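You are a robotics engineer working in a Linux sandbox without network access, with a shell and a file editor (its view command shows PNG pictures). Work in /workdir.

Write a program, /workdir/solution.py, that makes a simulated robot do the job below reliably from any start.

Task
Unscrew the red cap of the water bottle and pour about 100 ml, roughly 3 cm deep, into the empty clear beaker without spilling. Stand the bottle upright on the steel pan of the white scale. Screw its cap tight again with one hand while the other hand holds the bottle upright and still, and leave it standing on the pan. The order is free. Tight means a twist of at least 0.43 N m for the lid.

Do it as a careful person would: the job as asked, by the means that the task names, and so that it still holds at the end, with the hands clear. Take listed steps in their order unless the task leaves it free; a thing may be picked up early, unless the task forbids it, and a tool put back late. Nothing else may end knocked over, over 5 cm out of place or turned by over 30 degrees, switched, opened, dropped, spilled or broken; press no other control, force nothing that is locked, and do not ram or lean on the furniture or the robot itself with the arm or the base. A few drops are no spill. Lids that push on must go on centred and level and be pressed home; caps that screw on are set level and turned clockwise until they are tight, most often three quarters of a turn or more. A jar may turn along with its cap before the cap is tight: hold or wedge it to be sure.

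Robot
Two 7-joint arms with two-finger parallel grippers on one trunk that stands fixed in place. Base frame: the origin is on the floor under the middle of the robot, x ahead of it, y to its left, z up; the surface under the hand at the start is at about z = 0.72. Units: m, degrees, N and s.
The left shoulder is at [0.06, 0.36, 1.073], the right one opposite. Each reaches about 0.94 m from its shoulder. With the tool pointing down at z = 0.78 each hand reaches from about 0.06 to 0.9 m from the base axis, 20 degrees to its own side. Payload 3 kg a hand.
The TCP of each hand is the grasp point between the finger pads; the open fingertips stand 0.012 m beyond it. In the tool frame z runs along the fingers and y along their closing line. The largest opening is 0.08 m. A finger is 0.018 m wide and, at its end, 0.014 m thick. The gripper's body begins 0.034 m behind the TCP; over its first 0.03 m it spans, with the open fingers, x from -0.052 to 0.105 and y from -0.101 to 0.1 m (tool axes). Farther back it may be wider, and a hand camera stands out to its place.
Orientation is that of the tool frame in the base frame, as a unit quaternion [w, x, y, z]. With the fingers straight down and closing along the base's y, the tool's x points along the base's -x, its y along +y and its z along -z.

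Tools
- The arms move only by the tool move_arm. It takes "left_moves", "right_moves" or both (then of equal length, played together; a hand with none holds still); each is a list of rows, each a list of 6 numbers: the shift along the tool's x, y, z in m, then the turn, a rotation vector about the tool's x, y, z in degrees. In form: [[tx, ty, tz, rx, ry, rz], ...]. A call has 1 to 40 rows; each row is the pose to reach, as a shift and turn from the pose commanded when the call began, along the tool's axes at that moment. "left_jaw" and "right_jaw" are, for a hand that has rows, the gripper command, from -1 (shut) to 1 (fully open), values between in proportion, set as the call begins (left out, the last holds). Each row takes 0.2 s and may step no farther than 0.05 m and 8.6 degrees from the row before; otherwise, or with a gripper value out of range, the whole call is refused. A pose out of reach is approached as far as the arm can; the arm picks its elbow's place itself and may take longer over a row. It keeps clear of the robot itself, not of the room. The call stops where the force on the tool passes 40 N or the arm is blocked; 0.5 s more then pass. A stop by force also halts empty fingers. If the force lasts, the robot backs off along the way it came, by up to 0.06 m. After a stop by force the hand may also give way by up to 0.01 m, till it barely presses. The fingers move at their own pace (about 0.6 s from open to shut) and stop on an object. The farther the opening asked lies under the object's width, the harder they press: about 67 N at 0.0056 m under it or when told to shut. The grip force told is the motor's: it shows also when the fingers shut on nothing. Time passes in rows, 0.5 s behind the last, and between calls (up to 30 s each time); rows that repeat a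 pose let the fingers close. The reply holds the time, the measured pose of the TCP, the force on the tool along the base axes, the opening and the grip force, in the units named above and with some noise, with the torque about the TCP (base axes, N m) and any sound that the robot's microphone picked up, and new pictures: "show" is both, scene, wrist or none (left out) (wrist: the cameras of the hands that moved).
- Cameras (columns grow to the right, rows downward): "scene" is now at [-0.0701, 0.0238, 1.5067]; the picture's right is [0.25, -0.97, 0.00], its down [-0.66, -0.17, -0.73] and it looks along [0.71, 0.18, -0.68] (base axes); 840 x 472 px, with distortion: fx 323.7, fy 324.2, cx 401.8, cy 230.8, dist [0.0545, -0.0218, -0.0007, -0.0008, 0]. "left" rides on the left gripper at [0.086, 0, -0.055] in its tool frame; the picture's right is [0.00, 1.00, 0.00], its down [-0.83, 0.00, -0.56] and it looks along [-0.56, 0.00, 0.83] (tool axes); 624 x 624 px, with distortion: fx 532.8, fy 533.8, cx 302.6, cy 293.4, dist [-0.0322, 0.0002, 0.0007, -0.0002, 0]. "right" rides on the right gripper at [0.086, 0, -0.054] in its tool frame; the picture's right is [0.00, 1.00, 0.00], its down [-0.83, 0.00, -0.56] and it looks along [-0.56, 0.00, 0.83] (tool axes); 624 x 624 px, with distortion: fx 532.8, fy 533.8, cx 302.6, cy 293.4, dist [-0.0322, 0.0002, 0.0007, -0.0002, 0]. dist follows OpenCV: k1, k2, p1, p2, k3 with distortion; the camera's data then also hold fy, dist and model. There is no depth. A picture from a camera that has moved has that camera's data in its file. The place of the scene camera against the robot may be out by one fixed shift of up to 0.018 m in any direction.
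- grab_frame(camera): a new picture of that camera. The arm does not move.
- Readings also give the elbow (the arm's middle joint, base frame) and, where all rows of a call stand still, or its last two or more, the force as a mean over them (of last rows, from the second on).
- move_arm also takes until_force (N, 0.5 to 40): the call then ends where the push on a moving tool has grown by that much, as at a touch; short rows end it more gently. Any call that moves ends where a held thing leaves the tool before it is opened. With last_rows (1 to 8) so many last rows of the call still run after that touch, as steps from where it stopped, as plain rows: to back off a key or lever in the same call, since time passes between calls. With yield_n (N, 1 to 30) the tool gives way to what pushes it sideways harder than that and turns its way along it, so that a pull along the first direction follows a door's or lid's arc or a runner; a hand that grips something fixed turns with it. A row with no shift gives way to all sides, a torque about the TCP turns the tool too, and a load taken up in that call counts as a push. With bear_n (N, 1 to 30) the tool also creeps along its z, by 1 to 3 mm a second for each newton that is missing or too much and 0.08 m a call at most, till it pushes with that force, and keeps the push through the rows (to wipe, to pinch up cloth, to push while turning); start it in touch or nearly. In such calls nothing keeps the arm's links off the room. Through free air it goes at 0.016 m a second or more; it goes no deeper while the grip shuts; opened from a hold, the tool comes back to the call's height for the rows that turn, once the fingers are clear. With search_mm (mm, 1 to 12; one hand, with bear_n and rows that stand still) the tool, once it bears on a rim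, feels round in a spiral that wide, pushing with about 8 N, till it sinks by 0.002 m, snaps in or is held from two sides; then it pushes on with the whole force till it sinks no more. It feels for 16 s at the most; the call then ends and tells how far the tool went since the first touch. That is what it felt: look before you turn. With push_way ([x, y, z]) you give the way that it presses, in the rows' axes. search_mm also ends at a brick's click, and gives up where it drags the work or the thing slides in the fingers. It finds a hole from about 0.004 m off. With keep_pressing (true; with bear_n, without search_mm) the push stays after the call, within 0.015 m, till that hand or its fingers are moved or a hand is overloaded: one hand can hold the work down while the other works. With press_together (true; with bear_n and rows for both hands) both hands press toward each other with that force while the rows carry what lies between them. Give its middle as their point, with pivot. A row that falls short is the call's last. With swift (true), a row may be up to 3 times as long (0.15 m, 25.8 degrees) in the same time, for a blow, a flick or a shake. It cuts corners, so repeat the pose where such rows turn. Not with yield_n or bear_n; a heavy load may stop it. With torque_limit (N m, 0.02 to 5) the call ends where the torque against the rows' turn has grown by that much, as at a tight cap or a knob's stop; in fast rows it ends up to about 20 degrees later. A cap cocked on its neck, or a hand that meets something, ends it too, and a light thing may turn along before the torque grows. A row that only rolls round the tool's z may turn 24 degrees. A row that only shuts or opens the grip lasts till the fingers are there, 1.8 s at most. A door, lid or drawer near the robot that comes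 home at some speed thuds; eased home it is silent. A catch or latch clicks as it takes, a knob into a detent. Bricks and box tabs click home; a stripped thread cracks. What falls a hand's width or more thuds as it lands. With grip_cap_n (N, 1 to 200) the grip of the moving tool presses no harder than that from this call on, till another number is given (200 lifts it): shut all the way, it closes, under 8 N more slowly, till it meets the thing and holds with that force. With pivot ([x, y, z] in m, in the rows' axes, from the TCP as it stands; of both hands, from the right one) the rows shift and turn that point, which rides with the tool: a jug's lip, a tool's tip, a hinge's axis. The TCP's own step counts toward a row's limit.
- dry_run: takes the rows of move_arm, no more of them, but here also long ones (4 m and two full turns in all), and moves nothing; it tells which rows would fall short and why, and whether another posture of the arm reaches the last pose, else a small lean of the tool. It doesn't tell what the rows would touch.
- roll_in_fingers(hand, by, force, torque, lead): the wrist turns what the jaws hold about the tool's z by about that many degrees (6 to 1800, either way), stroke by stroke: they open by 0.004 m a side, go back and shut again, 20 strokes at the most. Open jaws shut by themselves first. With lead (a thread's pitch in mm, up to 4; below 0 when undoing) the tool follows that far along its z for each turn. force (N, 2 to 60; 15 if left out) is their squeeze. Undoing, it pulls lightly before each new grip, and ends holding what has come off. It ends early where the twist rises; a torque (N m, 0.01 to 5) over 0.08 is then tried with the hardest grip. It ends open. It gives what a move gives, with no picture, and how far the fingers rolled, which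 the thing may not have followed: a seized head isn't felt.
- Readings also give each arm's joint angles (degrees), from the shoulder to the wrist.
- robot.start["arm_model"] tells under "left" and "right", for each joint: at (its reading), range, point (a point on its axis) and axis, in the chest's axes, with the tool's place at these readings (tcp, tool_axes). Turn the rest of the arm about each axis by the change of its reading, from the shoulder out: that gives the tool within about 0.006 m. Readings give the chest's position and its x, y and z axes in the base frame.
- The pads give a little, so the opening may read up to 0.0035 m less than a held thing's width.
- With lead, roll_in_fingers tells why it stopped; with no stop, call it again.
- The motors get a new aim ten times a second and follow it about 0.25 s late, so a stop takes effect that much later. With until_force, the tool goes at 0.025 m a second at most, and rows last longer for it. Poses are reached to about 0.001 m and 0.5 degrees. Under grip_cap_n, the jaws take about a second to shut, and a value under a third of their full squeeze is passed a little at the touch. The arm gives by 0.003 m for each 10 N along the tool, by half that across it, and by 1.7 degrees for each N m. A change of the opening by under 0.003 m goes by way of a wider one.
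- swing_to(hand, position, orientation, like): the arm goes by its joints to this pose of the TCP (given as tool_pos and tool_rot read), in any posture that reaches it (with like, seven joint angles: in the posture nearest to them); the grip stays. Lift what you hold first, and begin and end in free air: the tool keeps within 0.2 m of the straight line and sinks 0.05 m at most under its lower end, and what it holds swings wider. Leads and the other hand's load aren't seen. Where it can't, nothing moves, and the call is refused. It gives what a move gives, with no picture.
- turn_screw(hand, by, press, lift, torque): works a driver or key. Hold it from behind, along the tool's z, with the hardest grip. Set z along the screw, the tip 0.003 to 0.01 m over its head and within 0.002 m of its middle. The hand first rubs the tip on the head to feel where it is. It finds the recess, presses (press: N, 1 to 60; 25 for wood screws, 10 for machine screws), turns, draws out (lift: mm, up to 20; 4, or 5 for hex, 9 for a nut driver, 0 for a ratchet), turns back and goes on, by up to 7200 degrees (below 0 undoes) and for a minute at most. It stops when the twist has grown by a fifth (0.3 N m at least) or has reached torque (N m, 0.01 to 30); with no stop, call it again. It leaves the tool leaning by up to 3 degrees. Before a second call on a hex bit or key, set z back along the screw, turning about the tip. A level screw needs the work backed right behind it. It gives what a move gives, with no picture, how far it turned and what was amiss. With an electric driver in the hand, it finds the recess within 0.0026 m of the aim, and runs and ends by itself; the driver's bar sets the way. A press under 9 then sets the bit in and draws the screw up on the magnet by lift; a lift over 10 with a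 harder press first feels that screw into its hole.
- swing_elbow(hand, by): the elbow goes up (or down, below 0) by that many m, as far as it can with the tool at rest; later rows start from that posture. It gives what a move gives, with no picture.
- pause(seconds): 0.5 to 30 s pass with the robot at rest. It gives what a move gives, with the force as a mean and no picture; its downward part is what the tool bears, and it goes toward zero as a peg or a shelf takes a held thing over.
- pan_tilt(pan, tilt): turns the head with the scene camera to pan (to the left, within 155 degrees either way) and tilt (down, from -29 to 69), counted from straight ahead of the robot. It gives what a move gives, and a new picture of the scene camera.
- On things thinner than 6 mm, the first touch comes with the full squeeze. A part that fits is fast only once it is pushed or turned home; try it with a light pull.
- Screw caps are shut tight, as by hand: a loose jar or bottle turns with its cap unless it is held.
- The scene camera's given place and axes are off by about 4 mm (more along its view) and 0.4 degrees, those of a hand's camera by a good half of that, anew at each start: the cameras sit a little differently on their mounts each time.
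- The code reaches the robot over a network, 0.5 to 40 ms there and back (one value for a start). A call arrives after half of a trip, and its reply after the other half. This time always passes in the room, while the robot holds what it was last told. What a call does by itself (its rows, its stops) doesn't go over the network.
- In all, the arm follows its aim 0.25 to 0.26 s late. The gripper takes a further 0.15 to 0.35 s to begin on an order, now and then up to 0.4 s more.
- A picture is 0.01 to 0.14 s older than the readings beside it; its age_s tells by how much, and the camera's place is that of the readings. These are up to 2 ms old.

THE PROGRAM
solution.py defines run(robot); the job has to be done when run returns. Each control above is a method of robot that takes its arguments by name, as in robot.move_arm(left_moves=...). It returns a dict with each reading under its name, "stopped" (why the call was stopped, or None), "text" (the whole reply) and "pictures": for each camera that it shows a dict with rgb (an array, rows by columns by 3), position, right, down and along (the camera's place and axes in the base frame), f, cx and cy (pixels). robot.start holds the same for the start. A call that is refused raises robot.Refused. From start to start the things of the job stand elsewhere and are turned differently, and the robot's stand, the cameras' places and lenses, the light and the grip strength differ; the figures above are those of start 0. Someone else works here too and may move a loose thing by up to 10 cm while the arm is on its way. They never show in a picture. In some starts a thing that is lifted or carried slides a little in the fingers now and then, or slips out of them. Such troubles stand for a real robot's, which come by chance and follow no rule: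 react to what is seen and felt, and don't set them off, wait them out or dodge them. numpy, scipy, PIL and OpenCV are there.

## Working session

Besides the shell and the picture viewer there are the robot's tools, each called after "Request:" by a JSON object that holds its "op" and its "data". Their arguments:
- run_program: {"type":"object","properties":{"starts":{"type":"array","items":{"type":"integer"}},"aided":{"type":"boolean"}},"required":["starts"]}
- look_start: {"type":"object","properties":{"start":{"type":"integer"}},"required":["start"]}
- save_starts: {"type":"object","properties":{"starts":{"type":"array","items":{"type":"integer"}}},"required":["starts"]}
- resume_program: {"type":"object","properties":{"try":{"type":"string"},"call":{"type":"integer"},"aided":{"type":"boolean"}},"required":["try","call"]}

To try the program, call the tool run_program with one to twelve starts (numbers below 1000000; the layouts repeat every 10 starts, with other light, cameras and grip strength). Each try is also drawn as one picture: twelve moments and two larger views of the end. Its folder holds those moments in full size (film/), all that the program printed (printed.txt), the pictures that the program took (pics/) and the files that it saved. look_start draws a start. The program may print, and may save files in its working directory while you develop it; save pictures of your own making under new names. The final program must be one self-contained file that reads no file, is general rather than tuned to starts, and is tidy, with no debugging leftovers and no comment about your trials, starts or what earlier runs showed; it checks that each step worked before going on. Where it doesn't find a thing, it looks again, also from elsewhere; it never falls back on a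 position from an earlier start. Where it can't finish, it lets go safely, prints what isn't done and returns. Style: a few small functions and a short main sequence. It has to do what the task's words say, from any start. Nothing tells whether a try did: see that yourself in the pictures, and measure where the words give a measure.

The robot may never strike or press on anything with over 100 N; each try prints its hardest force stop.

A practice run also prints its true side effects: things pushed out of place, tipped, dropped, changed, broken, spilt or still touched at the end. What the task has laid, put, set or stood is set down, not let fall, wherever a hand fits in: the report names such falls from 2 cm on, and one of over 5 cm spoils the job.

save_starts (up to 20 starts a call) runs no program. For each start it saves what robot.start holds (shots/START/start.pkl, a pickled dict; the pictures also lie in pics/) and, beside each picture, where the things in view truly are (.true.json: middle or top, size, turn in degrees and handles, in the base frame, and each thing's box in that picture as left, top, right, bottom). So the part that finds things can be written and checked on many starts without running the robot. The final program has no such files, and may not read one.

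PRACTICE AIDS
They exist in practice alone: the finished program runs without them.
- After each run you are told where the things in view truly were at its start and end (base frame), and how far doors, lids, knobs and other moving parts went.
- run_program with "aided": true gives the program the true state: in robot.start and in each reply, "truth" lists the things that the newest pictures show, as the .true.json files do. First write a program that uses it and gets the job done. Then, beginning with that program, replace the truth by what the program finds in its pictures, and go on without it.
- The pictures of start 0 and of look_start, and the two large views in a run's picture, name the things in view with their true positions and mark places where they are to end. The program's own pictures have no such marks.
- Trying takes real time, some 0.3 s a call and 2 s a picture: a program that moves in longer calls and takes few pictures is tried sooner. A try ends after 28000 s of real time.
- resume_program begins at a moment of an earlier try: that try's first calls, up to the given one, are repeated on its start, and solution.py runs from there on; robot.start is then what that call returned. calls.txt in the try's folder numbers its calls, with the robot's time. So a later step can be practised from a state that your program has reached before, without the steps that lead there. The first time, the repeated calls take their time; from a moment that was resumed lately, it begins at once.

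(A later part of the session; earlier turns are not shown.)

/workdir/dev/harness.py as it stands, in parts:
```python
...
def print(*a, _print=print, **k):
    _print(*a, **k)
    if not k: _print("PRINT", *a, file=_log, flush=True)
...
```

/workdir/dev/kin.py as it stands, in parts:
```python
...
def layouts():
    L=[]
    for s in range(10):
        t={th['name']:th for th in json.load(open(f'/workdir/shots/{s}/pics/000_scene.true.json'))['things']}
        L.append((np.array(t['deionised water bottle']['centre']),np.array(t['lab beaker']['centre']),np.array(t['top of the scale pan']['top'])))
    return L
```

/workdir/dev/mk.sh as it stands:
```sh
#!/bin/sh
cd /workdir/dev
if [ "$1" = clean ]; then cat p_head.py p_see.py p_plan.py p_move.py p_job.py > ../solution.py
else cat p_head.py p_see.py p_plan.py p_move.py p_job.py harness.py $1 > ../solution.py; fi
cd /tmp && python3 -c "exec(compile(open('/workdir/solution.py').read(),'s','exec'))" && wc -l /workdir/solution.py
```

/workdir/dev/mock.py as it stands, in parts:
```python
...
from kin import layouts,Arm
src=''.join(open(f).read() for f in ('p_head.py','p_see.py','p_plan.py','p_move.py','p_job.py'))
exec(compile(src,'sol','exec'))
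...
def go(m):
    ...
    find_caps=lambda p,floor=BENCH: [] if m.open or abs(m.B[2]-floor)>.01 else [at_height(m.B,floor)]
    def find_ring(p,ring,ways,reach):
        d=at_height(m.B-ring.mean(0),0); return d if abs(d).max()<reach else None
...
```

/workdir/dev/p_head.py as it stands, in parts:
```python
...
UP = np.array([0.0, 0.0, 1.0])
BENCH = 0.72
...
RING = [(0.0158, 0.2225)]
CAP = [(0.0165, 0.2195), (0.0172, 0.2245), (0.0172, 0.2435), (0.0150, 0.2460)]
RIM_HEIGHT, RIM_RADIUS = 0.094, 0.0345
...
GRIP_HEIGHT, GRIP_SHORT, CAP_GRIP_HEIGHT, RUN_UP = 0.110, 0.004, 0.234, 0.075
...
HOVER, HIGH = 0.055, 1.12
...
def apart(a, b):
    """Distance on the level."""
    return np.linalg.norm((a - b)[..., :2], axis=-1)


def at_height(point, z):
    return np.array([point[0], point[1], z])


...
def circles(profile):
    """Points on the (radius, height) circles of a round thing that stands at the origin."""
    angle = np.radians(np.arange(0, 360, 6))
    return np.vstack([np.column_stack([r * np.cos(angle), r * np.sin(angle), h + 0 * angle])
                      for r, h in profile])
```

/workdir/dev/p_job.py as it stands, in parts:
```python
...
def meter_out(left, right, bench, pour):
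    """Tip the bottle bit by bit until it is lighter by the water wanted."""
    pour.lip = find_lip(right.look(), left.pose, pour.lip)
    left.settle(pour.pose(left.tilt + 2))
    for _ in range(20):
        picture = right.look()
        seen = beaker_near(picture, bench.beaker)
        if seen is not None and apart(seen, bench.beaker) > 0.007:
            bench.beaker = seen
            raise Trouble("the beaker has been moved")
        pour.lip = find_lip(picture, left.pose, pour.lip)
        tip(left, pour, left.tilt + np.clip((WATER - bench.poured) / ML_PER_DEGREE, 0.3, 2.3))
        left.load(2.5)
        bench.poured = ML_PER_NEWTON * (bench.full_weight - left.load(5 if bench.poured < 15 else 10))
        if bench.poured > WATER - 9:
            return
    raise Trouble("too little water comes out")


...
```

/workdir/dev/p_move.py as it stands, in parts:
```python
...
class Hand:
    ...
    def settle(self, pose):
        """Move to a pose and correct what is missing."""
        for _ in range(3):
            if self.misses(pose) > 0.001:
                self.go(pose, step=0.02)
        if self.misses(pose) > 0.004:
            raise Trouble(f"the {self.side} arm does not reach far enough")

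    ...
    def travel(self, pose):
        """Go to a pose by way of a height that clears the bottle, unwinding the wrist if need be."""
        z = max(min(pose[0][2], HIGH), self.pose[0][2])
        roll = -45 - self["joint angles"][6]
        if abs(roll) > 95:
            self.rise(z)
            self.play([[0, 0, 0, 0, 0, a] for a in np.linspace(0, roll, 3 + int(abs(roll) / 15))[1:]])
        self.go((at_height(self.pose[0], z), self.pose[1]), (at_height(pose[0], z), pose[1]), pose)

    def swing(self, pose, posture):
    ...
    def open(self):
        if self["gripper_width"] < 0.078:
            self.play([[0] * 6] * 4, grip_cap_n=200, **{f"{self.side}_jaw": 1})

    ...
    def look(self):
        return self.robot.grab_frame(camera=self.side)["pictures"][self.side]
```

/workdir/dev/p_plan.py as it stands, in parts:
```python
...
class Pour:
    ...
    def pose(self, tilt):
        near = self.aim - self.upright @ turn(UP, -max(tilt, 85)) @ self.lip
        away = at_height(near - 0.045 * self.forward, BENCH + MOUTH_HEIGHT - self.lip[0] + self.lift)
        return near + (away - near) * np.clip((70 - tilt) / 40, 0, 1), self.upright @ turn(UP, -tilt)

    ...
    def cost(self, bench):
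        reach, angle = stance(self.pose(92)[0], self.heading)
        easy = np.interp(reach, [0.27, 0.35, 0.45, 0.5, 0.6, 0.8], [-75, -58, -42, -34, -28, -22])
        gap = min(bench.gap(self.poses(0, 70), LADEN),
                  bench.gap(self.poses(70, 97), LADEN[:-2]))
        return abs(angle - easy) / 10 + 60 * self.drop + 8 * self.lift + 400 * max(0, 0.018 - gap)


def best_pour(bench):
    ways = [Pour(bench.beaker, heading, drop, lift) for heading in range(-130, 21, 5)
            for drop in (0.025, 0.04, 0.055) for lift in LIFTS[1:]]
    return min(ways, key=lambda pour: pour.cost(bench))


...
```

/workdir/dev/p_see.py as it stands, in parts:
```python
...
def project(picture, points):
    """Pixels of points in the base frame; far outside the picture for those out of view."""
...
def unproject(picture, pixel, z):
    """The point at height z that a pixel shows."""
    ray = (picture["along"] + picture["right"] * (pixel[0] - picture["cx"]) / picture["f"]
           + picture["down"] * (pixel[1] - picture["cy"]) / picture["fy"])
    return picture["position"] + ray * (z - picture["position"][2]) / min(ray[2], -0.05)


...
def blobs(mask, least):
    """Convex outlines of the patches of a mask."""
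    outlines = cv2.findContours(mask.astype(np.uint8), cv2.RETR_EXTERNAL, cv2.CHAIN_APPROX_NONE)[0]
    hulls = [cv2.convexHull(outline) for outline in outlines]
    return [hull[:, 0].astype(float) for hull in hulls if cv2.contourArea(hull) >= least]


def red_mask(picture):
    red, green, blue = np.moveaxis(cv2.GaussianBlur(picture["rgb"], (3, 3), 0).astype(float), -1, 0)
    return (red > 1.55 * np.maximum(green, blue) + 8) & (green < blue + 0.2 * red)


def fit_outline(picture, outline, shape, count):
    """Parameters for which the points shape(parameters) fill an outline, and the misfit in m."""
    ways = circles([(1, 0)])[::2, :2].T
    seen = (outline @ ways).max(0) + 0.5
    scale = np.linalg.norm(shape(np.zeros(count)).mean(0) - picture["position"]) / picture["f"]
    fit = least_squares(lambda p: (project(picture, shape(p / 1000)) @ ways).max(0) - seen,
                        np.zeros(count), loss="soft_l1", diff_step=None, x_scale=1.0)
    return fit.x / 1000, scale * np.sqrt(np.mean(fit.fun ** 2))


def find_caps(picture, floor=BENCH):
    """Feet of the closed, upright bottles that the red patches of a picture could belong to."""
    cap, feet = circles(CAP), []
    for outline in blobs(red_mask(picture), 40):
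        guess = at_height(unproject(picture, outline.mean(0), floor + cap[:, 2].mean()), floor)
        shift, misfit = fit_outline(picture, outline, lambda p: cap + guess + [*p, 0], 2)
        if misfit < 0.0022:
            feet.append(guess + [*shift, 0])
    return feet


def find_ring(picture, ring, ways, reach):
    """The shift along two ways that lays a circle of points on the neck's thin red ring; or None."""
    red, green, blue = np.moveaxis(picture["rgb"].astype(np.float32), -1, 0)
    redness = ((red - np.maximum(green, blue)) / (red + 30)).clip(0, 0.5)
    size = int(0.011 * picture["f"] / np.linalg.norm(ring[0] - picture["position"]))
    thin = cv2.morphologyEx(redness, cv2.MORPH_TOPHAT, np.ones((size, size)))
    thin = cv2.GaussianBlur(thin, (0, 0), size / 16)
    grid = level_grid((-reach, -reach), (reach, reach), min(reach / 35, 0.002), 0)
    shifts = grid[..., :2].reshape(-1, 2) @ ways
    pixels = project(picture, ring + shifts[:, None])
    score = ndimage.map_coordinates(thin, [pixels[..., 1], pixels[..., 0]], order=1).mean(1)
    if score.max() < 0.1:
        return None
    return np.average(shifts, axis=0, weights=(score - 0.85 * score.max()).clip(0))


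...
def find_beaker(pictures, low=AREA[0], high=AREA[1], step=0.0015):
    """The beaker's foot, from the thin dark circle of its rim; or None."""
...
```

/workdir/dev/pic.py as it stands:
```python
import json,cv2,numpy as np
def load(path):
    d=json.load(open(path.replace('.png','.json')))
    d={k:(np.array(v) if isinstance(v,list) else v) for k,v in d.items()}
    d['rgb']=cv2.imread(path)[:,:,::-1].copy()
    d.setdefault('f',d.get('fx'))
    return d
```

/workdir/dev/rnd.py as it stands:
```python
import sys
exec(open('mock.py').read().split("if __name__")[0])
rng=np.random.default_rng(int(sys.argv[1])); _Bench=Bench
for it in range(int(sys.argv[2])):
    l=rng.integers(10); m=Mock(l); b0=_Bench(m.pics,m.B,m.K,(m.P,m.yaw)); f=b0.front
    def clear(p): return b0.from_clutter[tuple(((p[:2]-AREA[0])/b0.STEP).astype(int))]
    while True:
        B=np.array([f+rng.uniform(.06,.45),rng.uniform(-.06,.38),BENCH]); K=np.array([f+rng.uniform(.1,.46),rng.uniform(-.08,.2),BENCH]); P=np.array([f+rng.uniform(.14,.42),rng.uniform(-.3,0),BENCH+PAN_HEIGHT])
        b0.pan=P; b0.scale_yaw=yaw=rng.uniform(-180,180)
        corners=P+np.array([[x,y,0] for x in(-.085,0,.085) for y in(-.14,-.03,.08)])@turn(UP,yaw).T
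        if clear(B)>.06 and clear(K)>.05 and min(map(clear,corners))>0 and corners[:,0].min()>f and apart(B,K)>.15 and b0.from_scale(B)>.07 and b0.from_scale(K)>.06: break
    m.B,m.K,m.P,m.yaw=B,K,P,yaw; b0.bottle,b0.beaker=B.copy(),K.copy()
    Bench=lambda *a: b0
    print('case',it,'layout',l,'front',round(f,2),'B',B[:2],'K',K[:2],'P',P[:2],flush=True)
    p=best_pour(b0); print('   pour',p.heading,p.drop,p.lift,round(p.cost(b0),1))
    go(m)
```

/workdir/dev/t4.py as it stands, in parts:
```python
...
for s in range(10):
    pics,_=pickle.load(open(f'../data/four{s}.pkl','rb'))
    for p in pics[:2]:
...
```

View /tmp/m.png

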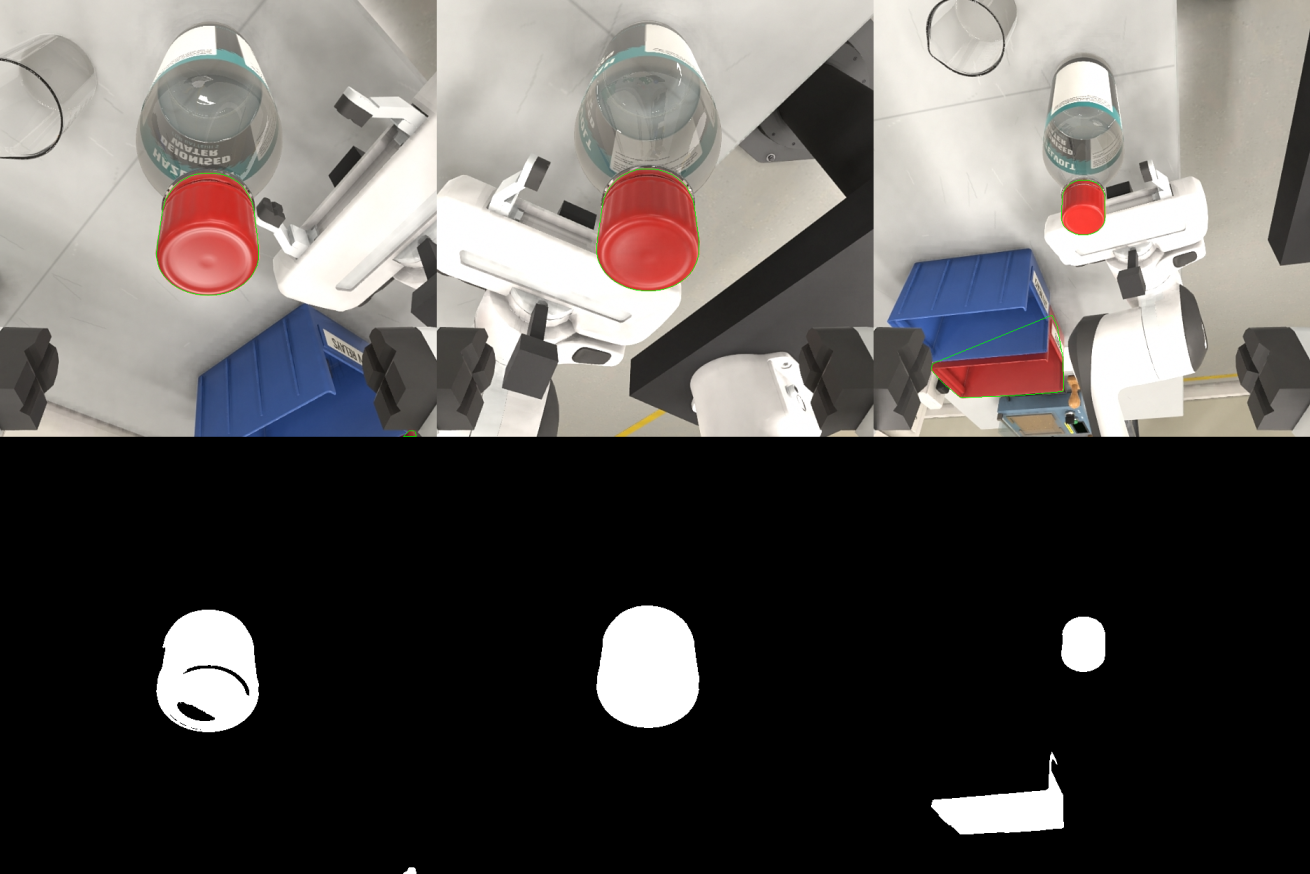

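```bash
cd /workdir/dev; cat > t8.py <<'E'
exec(open('p_head.py').read()+open('p_see.py').read())
import sys,glob
from pic import load
np.set_printoptions(precision=1,suppress=True,linewidth=200)
cap=circles(CAP)
for d in sorted(glob.glob('../runs/02[46]_*')):
    out=[]
    for f in sorted(glob.glob(d+'/pics/*t.png'))[:22]:
        p=load(f)
        if abs(p['position'][2]-1.064)>0.006: continue
        for o in blobs(red_mask(p),5000):
            if np.linalg.norm(o.mean(0)-[300,330])>60: continue
            g=at_height(unproject(p,o.mean(0),BENCH+cap[:,2].mean()),BENCH)
            s2,m2=fit_outline(p,o,lambda q:cap+g+[*q,0],2)
            s3,m3=fit_outline(p,o,lambda q:cap+g+q,3)
            out.append(f"{f.split('_')[-1][0]} {m2*1000:.1f} {m3*1000:.1f} dz{s3[2]*1000:.1f}")
    print(d[8:],round(p['f']),' | '.join(out[:6]))
E
python3 t8.py; grep -A3 "case" /tmp/rnd1.txt | grep -c "^Done"; grep -B2 -A4 "Not done\|While\|Trace" /tmp/rnd1.txt | cut -c1-170 | grep -v While | head -70; grep short /tmp/rnd1.txt | awk '{print $2,$3}' | sort | uniq -c
```

```text
024_start20 533 l 0.7 0.5 dz2.7 | l 0.6 0.4 dz2.9 | r 0.9 0.5 dz4.2 | r 0.8 0.4 dz3.7 | r 0.5 0.4 dz2.4 | r 0.7 0.4 dz2.9
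024_start22 533 l 1.3 0.5 dz6.0 | l 1.4 0.4 dz6.6 | r 1.2 0.4 dz5.8 | r 1.2 0.4 dz5.6 | r 0.8 0.4 dz3.9 | r 1.0 0.5 dz4.8
024_start28 533 l 0.6 0.5 dz2.0 | l 0.6 0.4 dz2.6 | r 0.9 0.5 dz4.0 | r 0.6 0.4 dz2.9 | r 0.5 0.3 dz2.2 | r 0.7 0.5 dz2.3
024_start29 533 l 0.5 0.5 dz0.5 | l 0.5 0.4 dz-0.6 | r 0.5 0.5 dz1.7 | r 0.4 0.4 dz1.3 | r 0.4 0.4 dz-0.2 | r 0.4 0.4 dz-0.2
026_start33 533 l 0.7 0.5 dz3.2 | l 0.8 0.4 dz3.6 | r 1.5 0.5 dz7.0 | r 1.4 0.4 dz6.5 | r 7.6 2.7 dz-45.8 | r 8.0 2.8 dz-47.3
026_start34 533 r 1.7 0.5 dz7.6 | r 1.5 0.4 dz7.1 | r 7.5 2.7 dz-45.6 | r 7.7 2.7 dz-45.1 | r 8.0 2.8 dz-48.8 | r 8.4 2.4 dz-51.5
026_start36 533 l 0.4 0.4 dz0.9 | l 0.5 0.4 dz1.3 | r 1.3 0.5 dz6.3 | r 1.2 0.5 dz5.8 | r 8.0 2.7 dz-48.1 | r 8.1 2.7 dz-48.2
026_start37 533 l 1.4 0.4 dz6.4 | l 1.5 0.4 dz6.9 | r 2.7 0.5 dz11.7 | r 2.5 0.5 dz11.3 | r 2.6 0.5 dz11.5 | r 2.6 0.5 dz11.4
75
case 8 layout 2 front 0.38 B [0.578 0.377] K [ 0.828 -0.057] P [ 0.612 -0.084]
   pour -105 0.04 0.075 8.1
Not done (four tries failed): pour the water, close the bottle, stand it on the pan
   t=482 ml=0 off=0.236 z=0.720 open=True w={'left': 0.08, 'right': 0.08} cpu=11
    short left pour_the_water [ 0.703 -0.019  0.855] e=0.020 q=[  9.  67.   8.  68.  83.  86. 118.]
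    short left pour_the_water/meter_out/tip [ 0.704 -0.019  0.847] e=0.003 q=[ 14.  68.   0.  66.  90.  90. 118.]
case 9 layout 2 front 0.38 B [0.518 0.362] K [0.773 0.049] P [ 0.598 -0.01 ]
   pour -90 0.04 0.075 6.6
Not done (four tries failed): pour the water, close the bottle, stand it on the pan
   t=616 ml=74 off=0.180 z=0.720 open=True w={'left': 0.08, 'right': 0.08} cpu=14
    short left pour_the_water/meter_out/tip [0.643 0.053 0.867] e=0.005 q=[ -6.  48.  19. 104.  89.  75. 118.]
case 10 layout 4 front 0.29 B [ 0.544 -0.026] K [0.724 0.186] P [ 0.564 -0.284]
   pour -50 0.025 0.04 2.0
--
case 11 layout 2 front 0.38 B [ 0.795 -0.053] K [0.593 0.131] P [ 0.569 -0.192]
   pour -70 0.025 0.04 1.9
Not done (the bottle did not get there): open the bottle, pour the water, close the bottle, stand it on the pan
   t=46 ml=0 off=0.096 z=1.007 open=False w={'left': 0.08, 'right': 0.034} cpu=4
    short right open_the_bottle/take_hold/come_beside/carry/measure_bottle/travel [ 0.75  -0.129  1.22 ] e=0.014 q=[ 24.  42. -14.  36.   9. 103. -23.]
    short right open_the_bottle/take_hold/come_beside/carry/move_bottle [ 0.795 -0.053  1.014] e=0.005 q=[ 23.  66.  -1.  22.   0.  92. -35.]
    short right let_go/put_back/move_bottle [ 0.42  -0.034  0.861] e=0.016 q=[ 43.  98.   1.   7.  -6. 169. -40.]
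--
case 29 layout 3 front 0.38 B [0.771 0.25 ] K [ 0.751 -0.   ] P [ 0.546 -0.202]
   pour -70 0.025 0.075 3.1
Done, with 99 ml poured by weight.
   t=321 ml=86 off=0.000 z=0.760 open=False w={'left': 0.08, 'right': 0.08} cpu=9
    short left open_the_bottle/take_hold/come_beside/carry/measure_bottle/travel [0.771 0.25  1.22 ] e=0.005 q=[ 11.  49.  -8.  22.   6. 109. -81.]
    short left open_the_bottle/take_hold/come_beside/carry/grip_cap [0.62  0.369 0.787] e=0.014 q=[ -5.  97. -22.   7.  37. 140.  28.]
--
case 50 layout 3 front 0.38 B [0.813 0.037] K [0.623 0.133] P [ 0.588 -0.093]
   pour -65 0.025 0.04 1.9
Not done (four tries failed): open the bottle, pour the water, close the bottle, stand it on the pan
   t=120 ml=0 off=0.260 z=0.720 open=False w={'left': 0.08, 'right': 0.08} cpu=9
    short left open_the_bottle/take_hold/come_beside/carry/measure_bottle/travel [0.762 0.165 1.22 ] e=0.013 q=[ 19.  39.  -9.  41.   6. 100. -85.]
    short left open_the_bottle/take_hold/come_beside/carry/grip_cap [0.795 0.045 0.998] e=0.002 q=[23. 65.  1. 27. -1. 87. -3.]
    short left open_the_bottle/take_hold/come_beside/carry/grip_cap/touches [0.799 0.043 0.97 ] e=0.002 q=[ 23.  66.   0.  28.  -0.  85. -35.]
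--
case 61 layout 6 front 0.34 B [0.758 0.174] K [ 0.573 -0.065] P [ 0.514 -0.239]
   pour -80 0.025 0.075 2.3
Done, with 101 ml poured by weight.
   t=356 ml=106 off=0.000 z=0.760 open=False w={'left': 0.08, 'right': 0.08} cpu=10
    short left open_the_bottle/take_hold/come_beside/carry/measure_bottle/travel [0.758 0.174 1.22 ] e=0.008 q=[ 17.  49.  -7.  22.   6. 109. -81.]
    short left open_the_bottle/take_hold/come_beside/carry/grip_cap [0.617 0.305 0.785] e=0.015 q=[  2.  97. -22.   7.  35. 140.  27.]
--
case 74 layout 3 front 0.38 B [ 0.806 -0.049] K [0.776 0.172] P [ 0.617 -0.093]
   pour -50 0.025 0.04 1.9
Not done (four tries failed): open the bottle, pour the water, close the bottle, stand it on the pan
   t=116 ml=0 off=0.194 z=0.720 open=False w={'left': 0.08, 'right': 0.08} cpu=11
    short right open_the_bottle/take_hold/come_beside/carry/measure_bottle/travel [ 0.745 -0.145  1.22 ] e=0.003 q=[ 20.  45.  -8.  29.   6. 106. -29.]
    short right open_the_bottle/take_hold/come_beside/carry/grip_cap [ 0.797 -0.053  1.   ] e=0.002 q=[ 23.  65.  -0.  26.   0.  88. -67.]
    short right open_the_bottle/take_hold/come_beside/carry/grip_cap/touches [ 0.802 -0.051  0.962] e=0.002 q=[ 23.  68.   0.  27.  -0.  85. -35.]
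      3 left let_go/park/swing/rise
      1 left let_go/park/travel
      3 left open_the_bottle/take_hold/come_beside/carry/grip_cap
      3 left open_the_bottle/take_hold/come_beside/carry/grip_cap/settle
      3 left open_the_bottle/take_hold/come_beside/carry/grip_cap/touches
      5 left open_the_bottle/take_hold/come_beside/carry/measure_bottle/travel
      1 left open_the_bottle/take_hold/grip_body/settle
      1 left pour_the_water
      2 left pour_the_water/meter_out/tip
      1 right close_the_bottle/let_go/park/travel
      1 right let_go/park/travel
      1 right let_go/put_back/move_bottle
      2 right open_the_bottle/take_hold/come_beside/carry/grip_cap
      1 right open_the_bottle/take_hold/come_beside/carry/grip_cap/settle
      1 right open_the_bottle/take_hold/come_beside/carry/grip_cap/touches
      5 right open_the_bottle/take_hold/come_beside/carry/measure_bottle/travel
      1 right open_the_bottle/take_hold/come_beside/carry/measure_bottle/travel/rise
      2 right open_the_bottle/take_hold/come_beside/carry/move_bottle
      1 right open_the_bottle/take_hold/come_beside/carry/park/swing/rise
      2 right open_the_bottle/take_hold/measure_bottle/travel
      1 right stand_it_on_the_pan/carry/park/swing/rise
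      1 right stand_it_on_the_pan/search/travel
```

```bash
cd /workdir/dev; cat > depth.py <<'E'
exec(open('p_head.py').read()+open('p_see.py').read())
import sys,pickle,glob
ims=[]
for d in sys.argv[1:]:
    try: p,c=pickle.load(open(d+'/beaker.pkl','rb'))
    except Exception: continue
    b=find_beaker([p],c-0.1,c+0.1,0.001); b=at_height(c,BENCH) if b is None else b
    u,v=project(p,b+0.047*UP).astype(int); S=3
    im=cv2.resize(p['rgb'][v-105:v+105,u-80:u+80],None,fx=S,fy=S,interpolation=cv2.INTER_CUBIC).astype(float)
    lo,hi=np.percentile(im,[2,99.8]); im=((im-lo)/(hi-lo)*255).clip(0,255).astype(np.uint8)
    side=np.cross(p['along'],UP); side/=np.linalg.norm(side)
    for h in range(0,6):
        for sg in(-1,1):
            a,e=[tuple(((project(p,b+sg*r*side+(0.002+h/100)*UP)-[u-80,v-105]+.5)*S).astype(int).tolist()) for r in(.036,.042)]
            cv2.line(im,a,e,(255,0,0),1); cv2.putText(im,str(h),(e[0]+3 if e[0]>a[0] else e[0]-14,e[1]+5),0,.5,(255,0,0),1)
    cv2.putText(im,d[-7:],(5,20),0,.6,(255,0,0),2); ims.append(im)
cv2.imwrite('/tmp/m.png',np.hstack(ims)[:,:,::-1])
E
python3 depth.py ../runs/026_start3[346]; cd ..; for s in 33 34 36; do echo == $s; grep -h "pause\|pivot\|find_lip\|roll_\|search_mm\|until_force=4" runs/026_start$s/log.txt | sed -e 's/pivot=([^)]*)//; s/ q\[.*\] T/ T/; s/ q\[[^]]*\]//; s/l\[[^]]*\] F\[[^,]*,[^,]*,/F/; s/; the commanded.*//' | grep -v "seconds=2.5" | cut -c1-150; done
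```

```text
== 33
37 t111 roll_ by=-900 force=40 torque=2 lead=-3 r[0.4586,0.2184,0.9628] F[-0.1,0.0,0.6] w0.0337/35 T[-0.03,-0.02,-0.01] !! fingers rolled: -360.0 | st
44 t137 pause seconds=12 F-3.21] w0.0702/32 tilt0.18
<< find_lip [ 0.1335 -0.013   0.0054]
<< find_lip [ 0.1335 -0.013   0.0057]
50 t144 move_ L=3  F-2.8] w0.0702/32 tilt88.75
51 t145 move_ L=3  F-3.2] w0.0702/31 tilt89.06
53 t154 pause seconds=5 F-3.09] w0.0702/32 tilt89.05
<< find_lip [ 0.1331 -0.013   0.0058]
55 t155 move_ L=3  F-2.5] w0.0702/31 tilt90.86
56 t156 move_ L=3  F-2.5] w0.0702/32 tilt90.86
57 t157 move_ L=3  F-2.8] w0.0702/32 tilt91.26
59 t165 pause seconds=5 F-2.47] w0.0702/32 tilt91.26
<< find_lip [ 0.133  -0.013   0.0058]
61 t167 move_ L=3  F-2.1] w0.0702/32 tilt91.26
62 t168 move_ L=3  F-2.8] w0.0702/32 tilt91.87
64 t181 pause seconds=10 F-2.2] w0.0702/32 tilt91.87
79 t218 move_ R=12 until_force=4 r[0.4576,0.2189,0.9575] F[-0.5,-0.4,0.4] w0.0337/24 !! stopped in row 11 (right hand): the force on the tool changed 
80 t247 roll_ by=900 force=40 torque=0.65 lead=3 r[0.457,0.2187,0.9546] F[0.0,0.06,0.14] w0.0517/0 T[0.0,-0.03,0.01] !! fingers rolled: 246.0 | stroke
== 34
25 t85 roll_ by=-900 force=40 torque=2 lead=-3 r[0.4833,0.1515,0.9624] F[0.3,0.4,-0.1] w0.0341/37 T[0.0,0.0,0.01] !! fingers rolled: -360.0 | strokes:
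32 t112 pause seconds=12 F-3.17] w0.0688/31 tilt0.29
<< find_lip [ 0.1321 -0.013  -0.001 ]
<< find_lip [ 0.1325 -0.013  -0.0014]
38 t120 move_ L=3  F-3.7] w0.0689/32 tilt89.03
40 t128 pause seconds=5 F-3.07] w0.0689/32 tilt89.03
<< find_lip [ 0.1326 -0.013  -0.0013]
42 t129 move_ L=3  F-3.1] w0.0689/31 tilt90.64
43 t130 move_ L=3  F-3.0] w0.0689/31 tilt90.64
44 t132 move_ L=3  F-2.7] w0.0689/32 tilt91.12
45 t133 move_ L=3  F-2.7] w0.0688/31 tilt91.45
47 t141 pause seconds=5 F-2.32] w0.0688/31 tilt91.62
<< find_lip [ 0.1322 -0.013  -0.0009]
49 t142 move_ L=3  F-2.5] w0.0688/31 tilt91.62
50 t143 move_ L=3  F-2.2] w0.0688/31 tilt92.01
52 t157 pause seconds=10 F-2.12] w0.0688/31 tilt92.01
69 t199 move_ R=12 until_force=4 r[0.4867,0.1518,0.9572] F[0.1,-0.9,0.0] w0.0343/22 !! stopped in row 10 (right hand): the force on the tool changed b
70 t227 roll_ by=900 force=40 torque=0.65 lead=3 r[0.4863,0.1521,0.9551] F[0.15,-0.11,0.13] w0.053/0 T[0.03,0.01,0.0] !! fingers rolled: 261.0 | strok
== 36
41 t120 roll_ by=-900 force=40 torque=2 lead=-3 r[0.4265,-0.0403,0.9627] F[-0.2,0.1,0.1] w0.0336/41 T[0.01,0.02,0.01] !! fingers rolled: -330.0 | stro
49 t145 pause seconds=12 F-3.21] w0.07/31 tilt0.23
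<< find_lip [ 0.1363 -0.013   0.0023]
<< find_lip [ 0.1365 -0.013   0.0017]
55 t152 move_ L=3  F-3.2] w0.07/32 tilt88.80
56 t153 move_ L=3  F-3.9] w0.07/31 tilt88.79
57 t154 move_ L=3  F-3.5] w0.07/31 tilt89.39
59 t163 pause seconds=5 F-2.92] w0.07/31 tilt89.39
<< find_lip [ 0.1363 -0.013   0.0019]
61 t164 move_ L=3  F-2.8] w0.07/31 tilt91.08
62 t165 move_ L=3  F-2.7] w0.07/31 tilt91.08
63 t166 move_ L=3  F-2.5] w0.07/30 tilt91.58
65 t180 pause seconds=10 F-2.18] w0.07/30 tilt91.58
80 t215 move_ R=12 until_force=4 r[0.4269,-0.0391,0.9576] F[0.7,0.4,0.5] w0.0334/22 !! stopped in row 11 (right hand): the force on the tool changed b
81 t244 roll_ by=900 force=40 torque=0.65 lead=3 r[0.4257,-0.0389,0.9545] F[0.31,0.06,-0.03] w0.052/0 T[0.01,0.01,-0.03] !! fingers rolled: 261.0 | st
```

View /tmp/m.png

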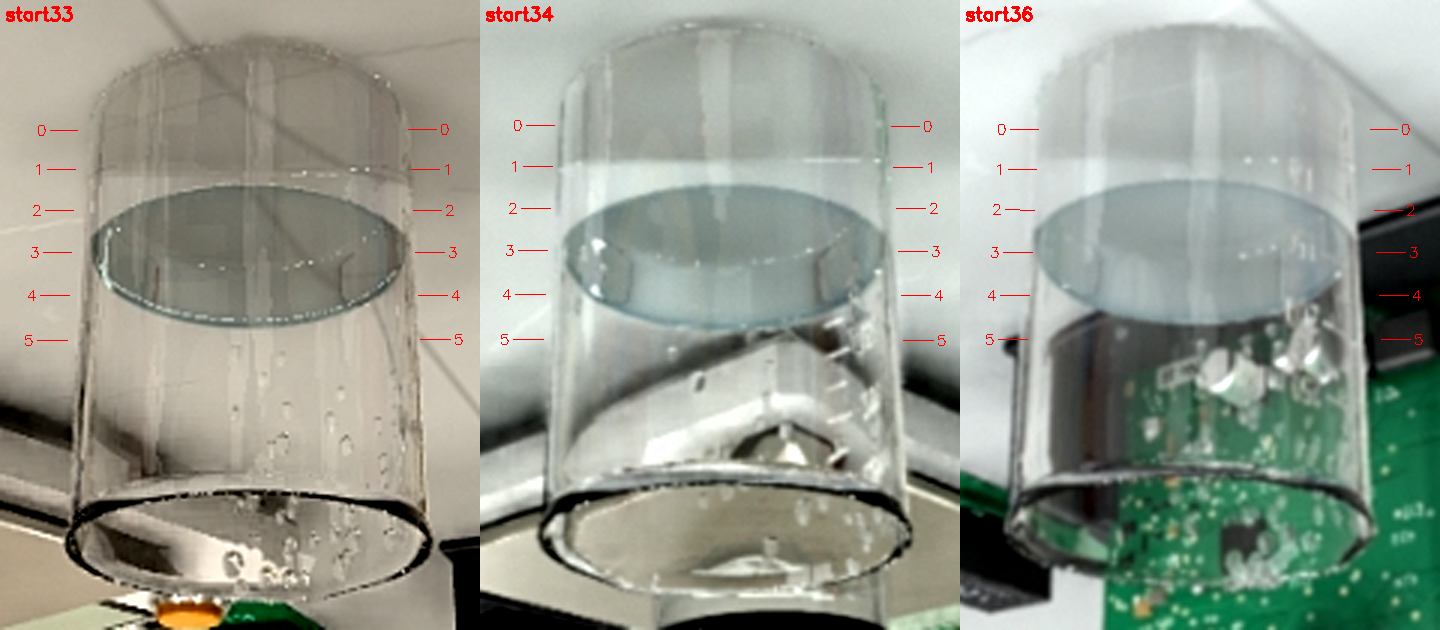

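```bash
cd /workdir/dev; cat > t9.py <<'E'
src=open('p_head.py').read()+open('p_see.py').read().replace("    if score.max() < 0.1:","    global SC; SC=score.max()\n    if score.max() < 0.1:")
exec(src)
import sys,glob,re
from pic import load
np.set_printoptions(precision=1,suppress=True,linewidth=200)
for d in sorted(glob.glob('../runs/02[46]_*')):
    log=open(d+'/log.txt').read()
    if 'rose to' not in log: continue
    k=log.index('until_force=4'); t=re.findall(r'TRUE ter bottle \[(.*?)\]',log[:k])[-1]; B=at_height(np.array(t.split(),float),BENCH)
    ps=[]
    for f in sorted(glob.glob(d+'/pics/*right.png')):
        p=load(f)
        if abs(p['position'][2]-1.064)>0.006 or red_mask(p)[500:560,250:350].mean()<.5: continue
        ps.append(p)
    ps=ps[-2:]; out=[]
    for off in (-.005,0,.005,.01,.015):
        feet=[];T=[];sc=[]
        for p in ps:
            q=dict(p,position=p['position']+off*p['along'])
            s=find_ring(q,B+circles(RING),np.eye(3)[:2],.025); sc.append(SC)
            feet.append(s if s is not None else np.full(3,np.nan)); T.append(np.column_stack([p['along'][:2]/np.linalg.norm(p['along'][:2]),p['right'][:2]]))
        e=np.linalg.solve(T[0]-T[1],(feet[0]-feet[1])[:2]); r=feet[0][:2]-T[0]@e
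        out.append(f'{sc[0]:.2f} {sc[1]:.2f} {r*1000}')
    print(d[8:],' | '.join(out))
E
python3 t9.py
```

```text
024_start20 0.31 0.30 [ 0.8 -0.1] | 0.29 0.28 [ 0.8 -0. ] | 0.25 0.23 [ 1.  -0.1] | 0.21 0.18 [ 1.2 -0.5] | 0.19 0.16 [ 1.1 -1. ]
024_start22 0.28 0.28 [ 0.1 -0.7] | 0.28 0.28 [ 0.1 -0.7] | 0.26 0.24 [ 0.1 -0.7] | 0.23 0.19 [ 0.4 -0.9] | 0.20 0.15 [ 0.6 -1.5]
024_start28 0.31 0.31 [-0.2  0.4] | 0.30 0.30 [-0.2  0.4] | 0.26 0.24 [0.  0.3] | 0.23 0.18 [0.4 0.1] | 0.19 0.15 [ 0.4 -0. ]
024_start29 0.28 0.26 [-0.6 -0.6] | 0.25 0.22 [-0.5 -0.7] | 0.21 0.19 [-0.3 -1.2] | 0.18 0.16 [-0.2 -1.7] | 0.16 0.14 [-0.1 -2.3]
026_start33 0.29 0.28 [-0.6 -0.8] | 0.30 0.30 [-0.7 -0.8] | 0.28 0.27 [-0.7 -0.6] | 0.24 0.21 [-0.4 -0.6] | 0.20 0.17 [-0.4 -1. ]
026_start34 0.28 0.27 [-0.5  0.4] | 0.28 0.29 [-0.6  0.4] | 0.27 0.26 [-0.6  0.5] | 0.23 0.20 [-0.3  0.3] | 0.20 0.16 [-0.1 -0.1]
026_start36 0.29 0.28 [-0.2  0.5] | 0.30 0.29 [-0.3  0.5] | 0.29 0.26 [-0.3  0.5] | 0.24 0.21 [-0.   0.4] | 0.21 0.17 [ 0.1 -0.1]
```

```bash
cd /workdir/dev; python3 - <<'E'
def sub(s,a,b):
    assert s.count(a)==1,(a,s.count(a))
    return s.replace(a,b)
s=open('p_head.py').read()
s=sub(s,"CAP = [(0.0165, 0.2195), (0.0172, 0.2245), (0.0172, 0.2435), (0.0150, 0.2460)]","CAP = [(0.0170, 0.2190), (0.0177, 0.2245), (0.0177, 0.2440), (0.0155, 0.2465)]")
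open('p_head.py','w').write(s)
s=open('p_see.py').read()
i=s.index('def fit_outline'); j=s.index('def find_ring')
s=s[:i]+'''def find_caps(picture, floor=BENCH):
    """Feet of the closed, upright bottles that the red patches of a picture could belong to."""
    ways, feet = circles([(1, 0)])[::2, :2].T, []
    for outline in blobs(red_mask(picture), 40):
        guess = at_height(unproject(picture, outline.mean(0), floor + CAP_GRIP_HEIGHT), floor)
        cap, extent = guess + circles(CAP), (outline @ ways).max(0) + 0.5
        fit = least_squares(lambda mm: (project(picture, cap + [*mm / 1000, 0]) @ ways).max(0) - extent,
                            [0.0, 0.0], loss="soft_l1")
        distance = np.linalg.norm(cap[0] - picture["position"])
        if np.sqrt(np.mean(fit.fun ** 2)) * distance / picture["f"] < 0.0017 + 0.00025 / distance:
            feet.append(guess + [*fit.x / 1000, 0])
    return feet


'''+s[j:]
open('p_see.py','w').write(s)
s=open('p_job.py').read()
s=sub(s,'''    for _ in range(3):
        feet, turns = [], []
        for twist in -45, 45:
''','''    for twists in (-45, 45), (-75, 15), (-15, 75):
        feet, turns = [], []
        for twist in twists:
''')
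s=sub(s,'''    for _ in range(20):
        picture = right.look()''','''    for seconds in [4] + [10] * 15:
        picture = right.look()''')
s=sub(s,"left.load(5 if bench.poured < 15 else 10)","left.load(seconds)")
open('p_job.py','w').write(s)
s=open('p_move.py').read()
s=sub(s,"        z = max(min(pose[0][2], HIGH), self.pose[0][2])\n","        z = min(max(pose[0][2], self.pose[0][2]), HIGH)\n")
s=sub(s,'''        self.go((at_height(self.pose[0], z), self.pose[1]), (at_height(pose[0], z), pose[1]), pose)
''','''        self.go(*[(at_height(p, max(p[2], z)), r) for p, r in (self.pose, pose)], pose)
''')
open('p_move.py','w').write(s)
s=open('p_plan.py').read()
s=sub(s,'''        return abs(angle - easy) / 10 + 60 * self.drop + 8 * self.lift + 400 * max(0, 0.018 - gap)
''','''        strain = abs(angle - easy) / 10 + max(0, easy - angle - 15) / 2
        return strain + 60 * self.drop + 8 * self.lift + 400 * max(0, 0.018 - gap)
''')
s=sub(s,"for drop in (0.025, 0.04, 0.055)","for drop in (0.025, 0.04, 0.055, 0.07)")
open('p_plan.py','w').write(s)
E
cat > t10.py <<'E'
exec(open('p_head.py').read()+open('p_see.py').read().replace("        if np.sqrt(np.mean(fit.fun ** 2)) * distance","        R.append((np.sqrt(np.mean(fit.fun ** 2)) * distance / picture['f']/(0.0017 + 0.00025 / distance),guess+[*fit.x/1000,0]))\n        if np.sqrt(np.mean(fit.fun ** 2)) * distance"))
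import glob,pickle
from pic import load
from kin import layouts
L=layouts(); np.set_printoptions(precision=2,suppress=True,linewidth=200)
def test(name,pics,B):
    global R
    R=[]
    for p in pics: find_caps(p)
    print(name,'true',np.array([r for r,f in R if apart(f,B)<.012]),'false',np.array(sorted(r for r,f in R if apart(f,B)>=.012)[:3]))
for s in range(10): test(s,pickle.load(open(f'../data/four{s}.pkl','rb'))[0][:4],L[s][0])
for d in sorted(glob.glob('../runs/02[46]_*')):
    test(d[8:],[load(f) for f in sorted(glob.glob(d+'/pics/*t.png'))[2:8]],L[int(d[-1])][0])
test('37',[load(f) for f in sorted(glob.glob(d+'/pics/*t.png'))[8:16]],np.array([.452,.099,0]))
E
python3 t10.py; export OMP_NUM_THREADS=1; python3 mock.py all 2 8
```

```text
0 true [0.32 0.23 0.26] false [ 6.84  9.69 10.21]
1 true [0.42 2.13] false [ 8.61 10.28 26.28]
2 true [0.24 0.32] false [ 6.97  9.08 21.58]
3 true [0.26 0.23] false [4.46 6.91 9.79]
4 true [0.23 1.33 0.29] false [ 8.62  9.6  10.23]
5 true [0.35 0.36 0.25] false [10.15 11.19 26.32]
6 true [0.21 0.3 ] false [ 7.42 10.15 10.42]
7 true [0.25 0.25 1.7 ] false [10.35 10.57 24.52]
8 true [0.25 0.2  0.28] false [ 7.34 24.57 31.76]
9 true [0.26 0.29 0.29] false [6.58 9.37 9.79]
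024_start20 true [0.23 0.23 0.24 0.17 0.13] false [ 7.77  9.46 10.32]
024_start22 true [0.54 0.18 4.01 0.21 0.25] false [5.08 5.75 6.2 ]
024_start28 true [0.24 0.3  0.29 0.18 0.17] false [5.19 7.33 9.88]
024_start29 true [0.29 0.29 0.38 0.26 0.35] false [7.01 9.08 9.42]
026_start33 true [0.22 0.23 1.1  0.15 0.15] false [6.44 6.83 7.81]
026_start34 true [0.23 0.31 0.28 0.24 0.32] false [3.96 7.91 8.94]
026_start36 true [0.32 2.45 0.23 0.23] false [ 5.67  8.28 10.27]
026_start37 true [0.29 0.22 0.22 0.27] false [ 0.59 10.07 10.74]
37 true [0.18 0.68 0.54 0.35 0.64 0.56 0.34 0.65] false [8.51 9.71 9.74]
layout 2
Done, with 97 ml poured by weight.
   t=300 ml=97 off=0.000 z=0.760 open=False w={'left': 0.08, 'right': 0.08} cpu=5
layout 8
Done, with 94 ml poured by weight.
   t=282 ml=87 off=0.000 z=0.760 open=False w={'left': 0.08, 'right': 0.08} cpu=6
```

```bash
cd /workdir/dev; sed -i 's/< 0.0017 + 0.00025 \/ distance/< 0.002 + 0.0003 \/ distance/' p_see.py; ./mk.sh; export OMP_NUM_THREADS=1 OPENBLAS_NUM_THREADS=1; nohup python3 rnd.py 1 150 > /tmp/rnd1.txt 2>&1 &
```

```text
947 /workdir/solution.py
```

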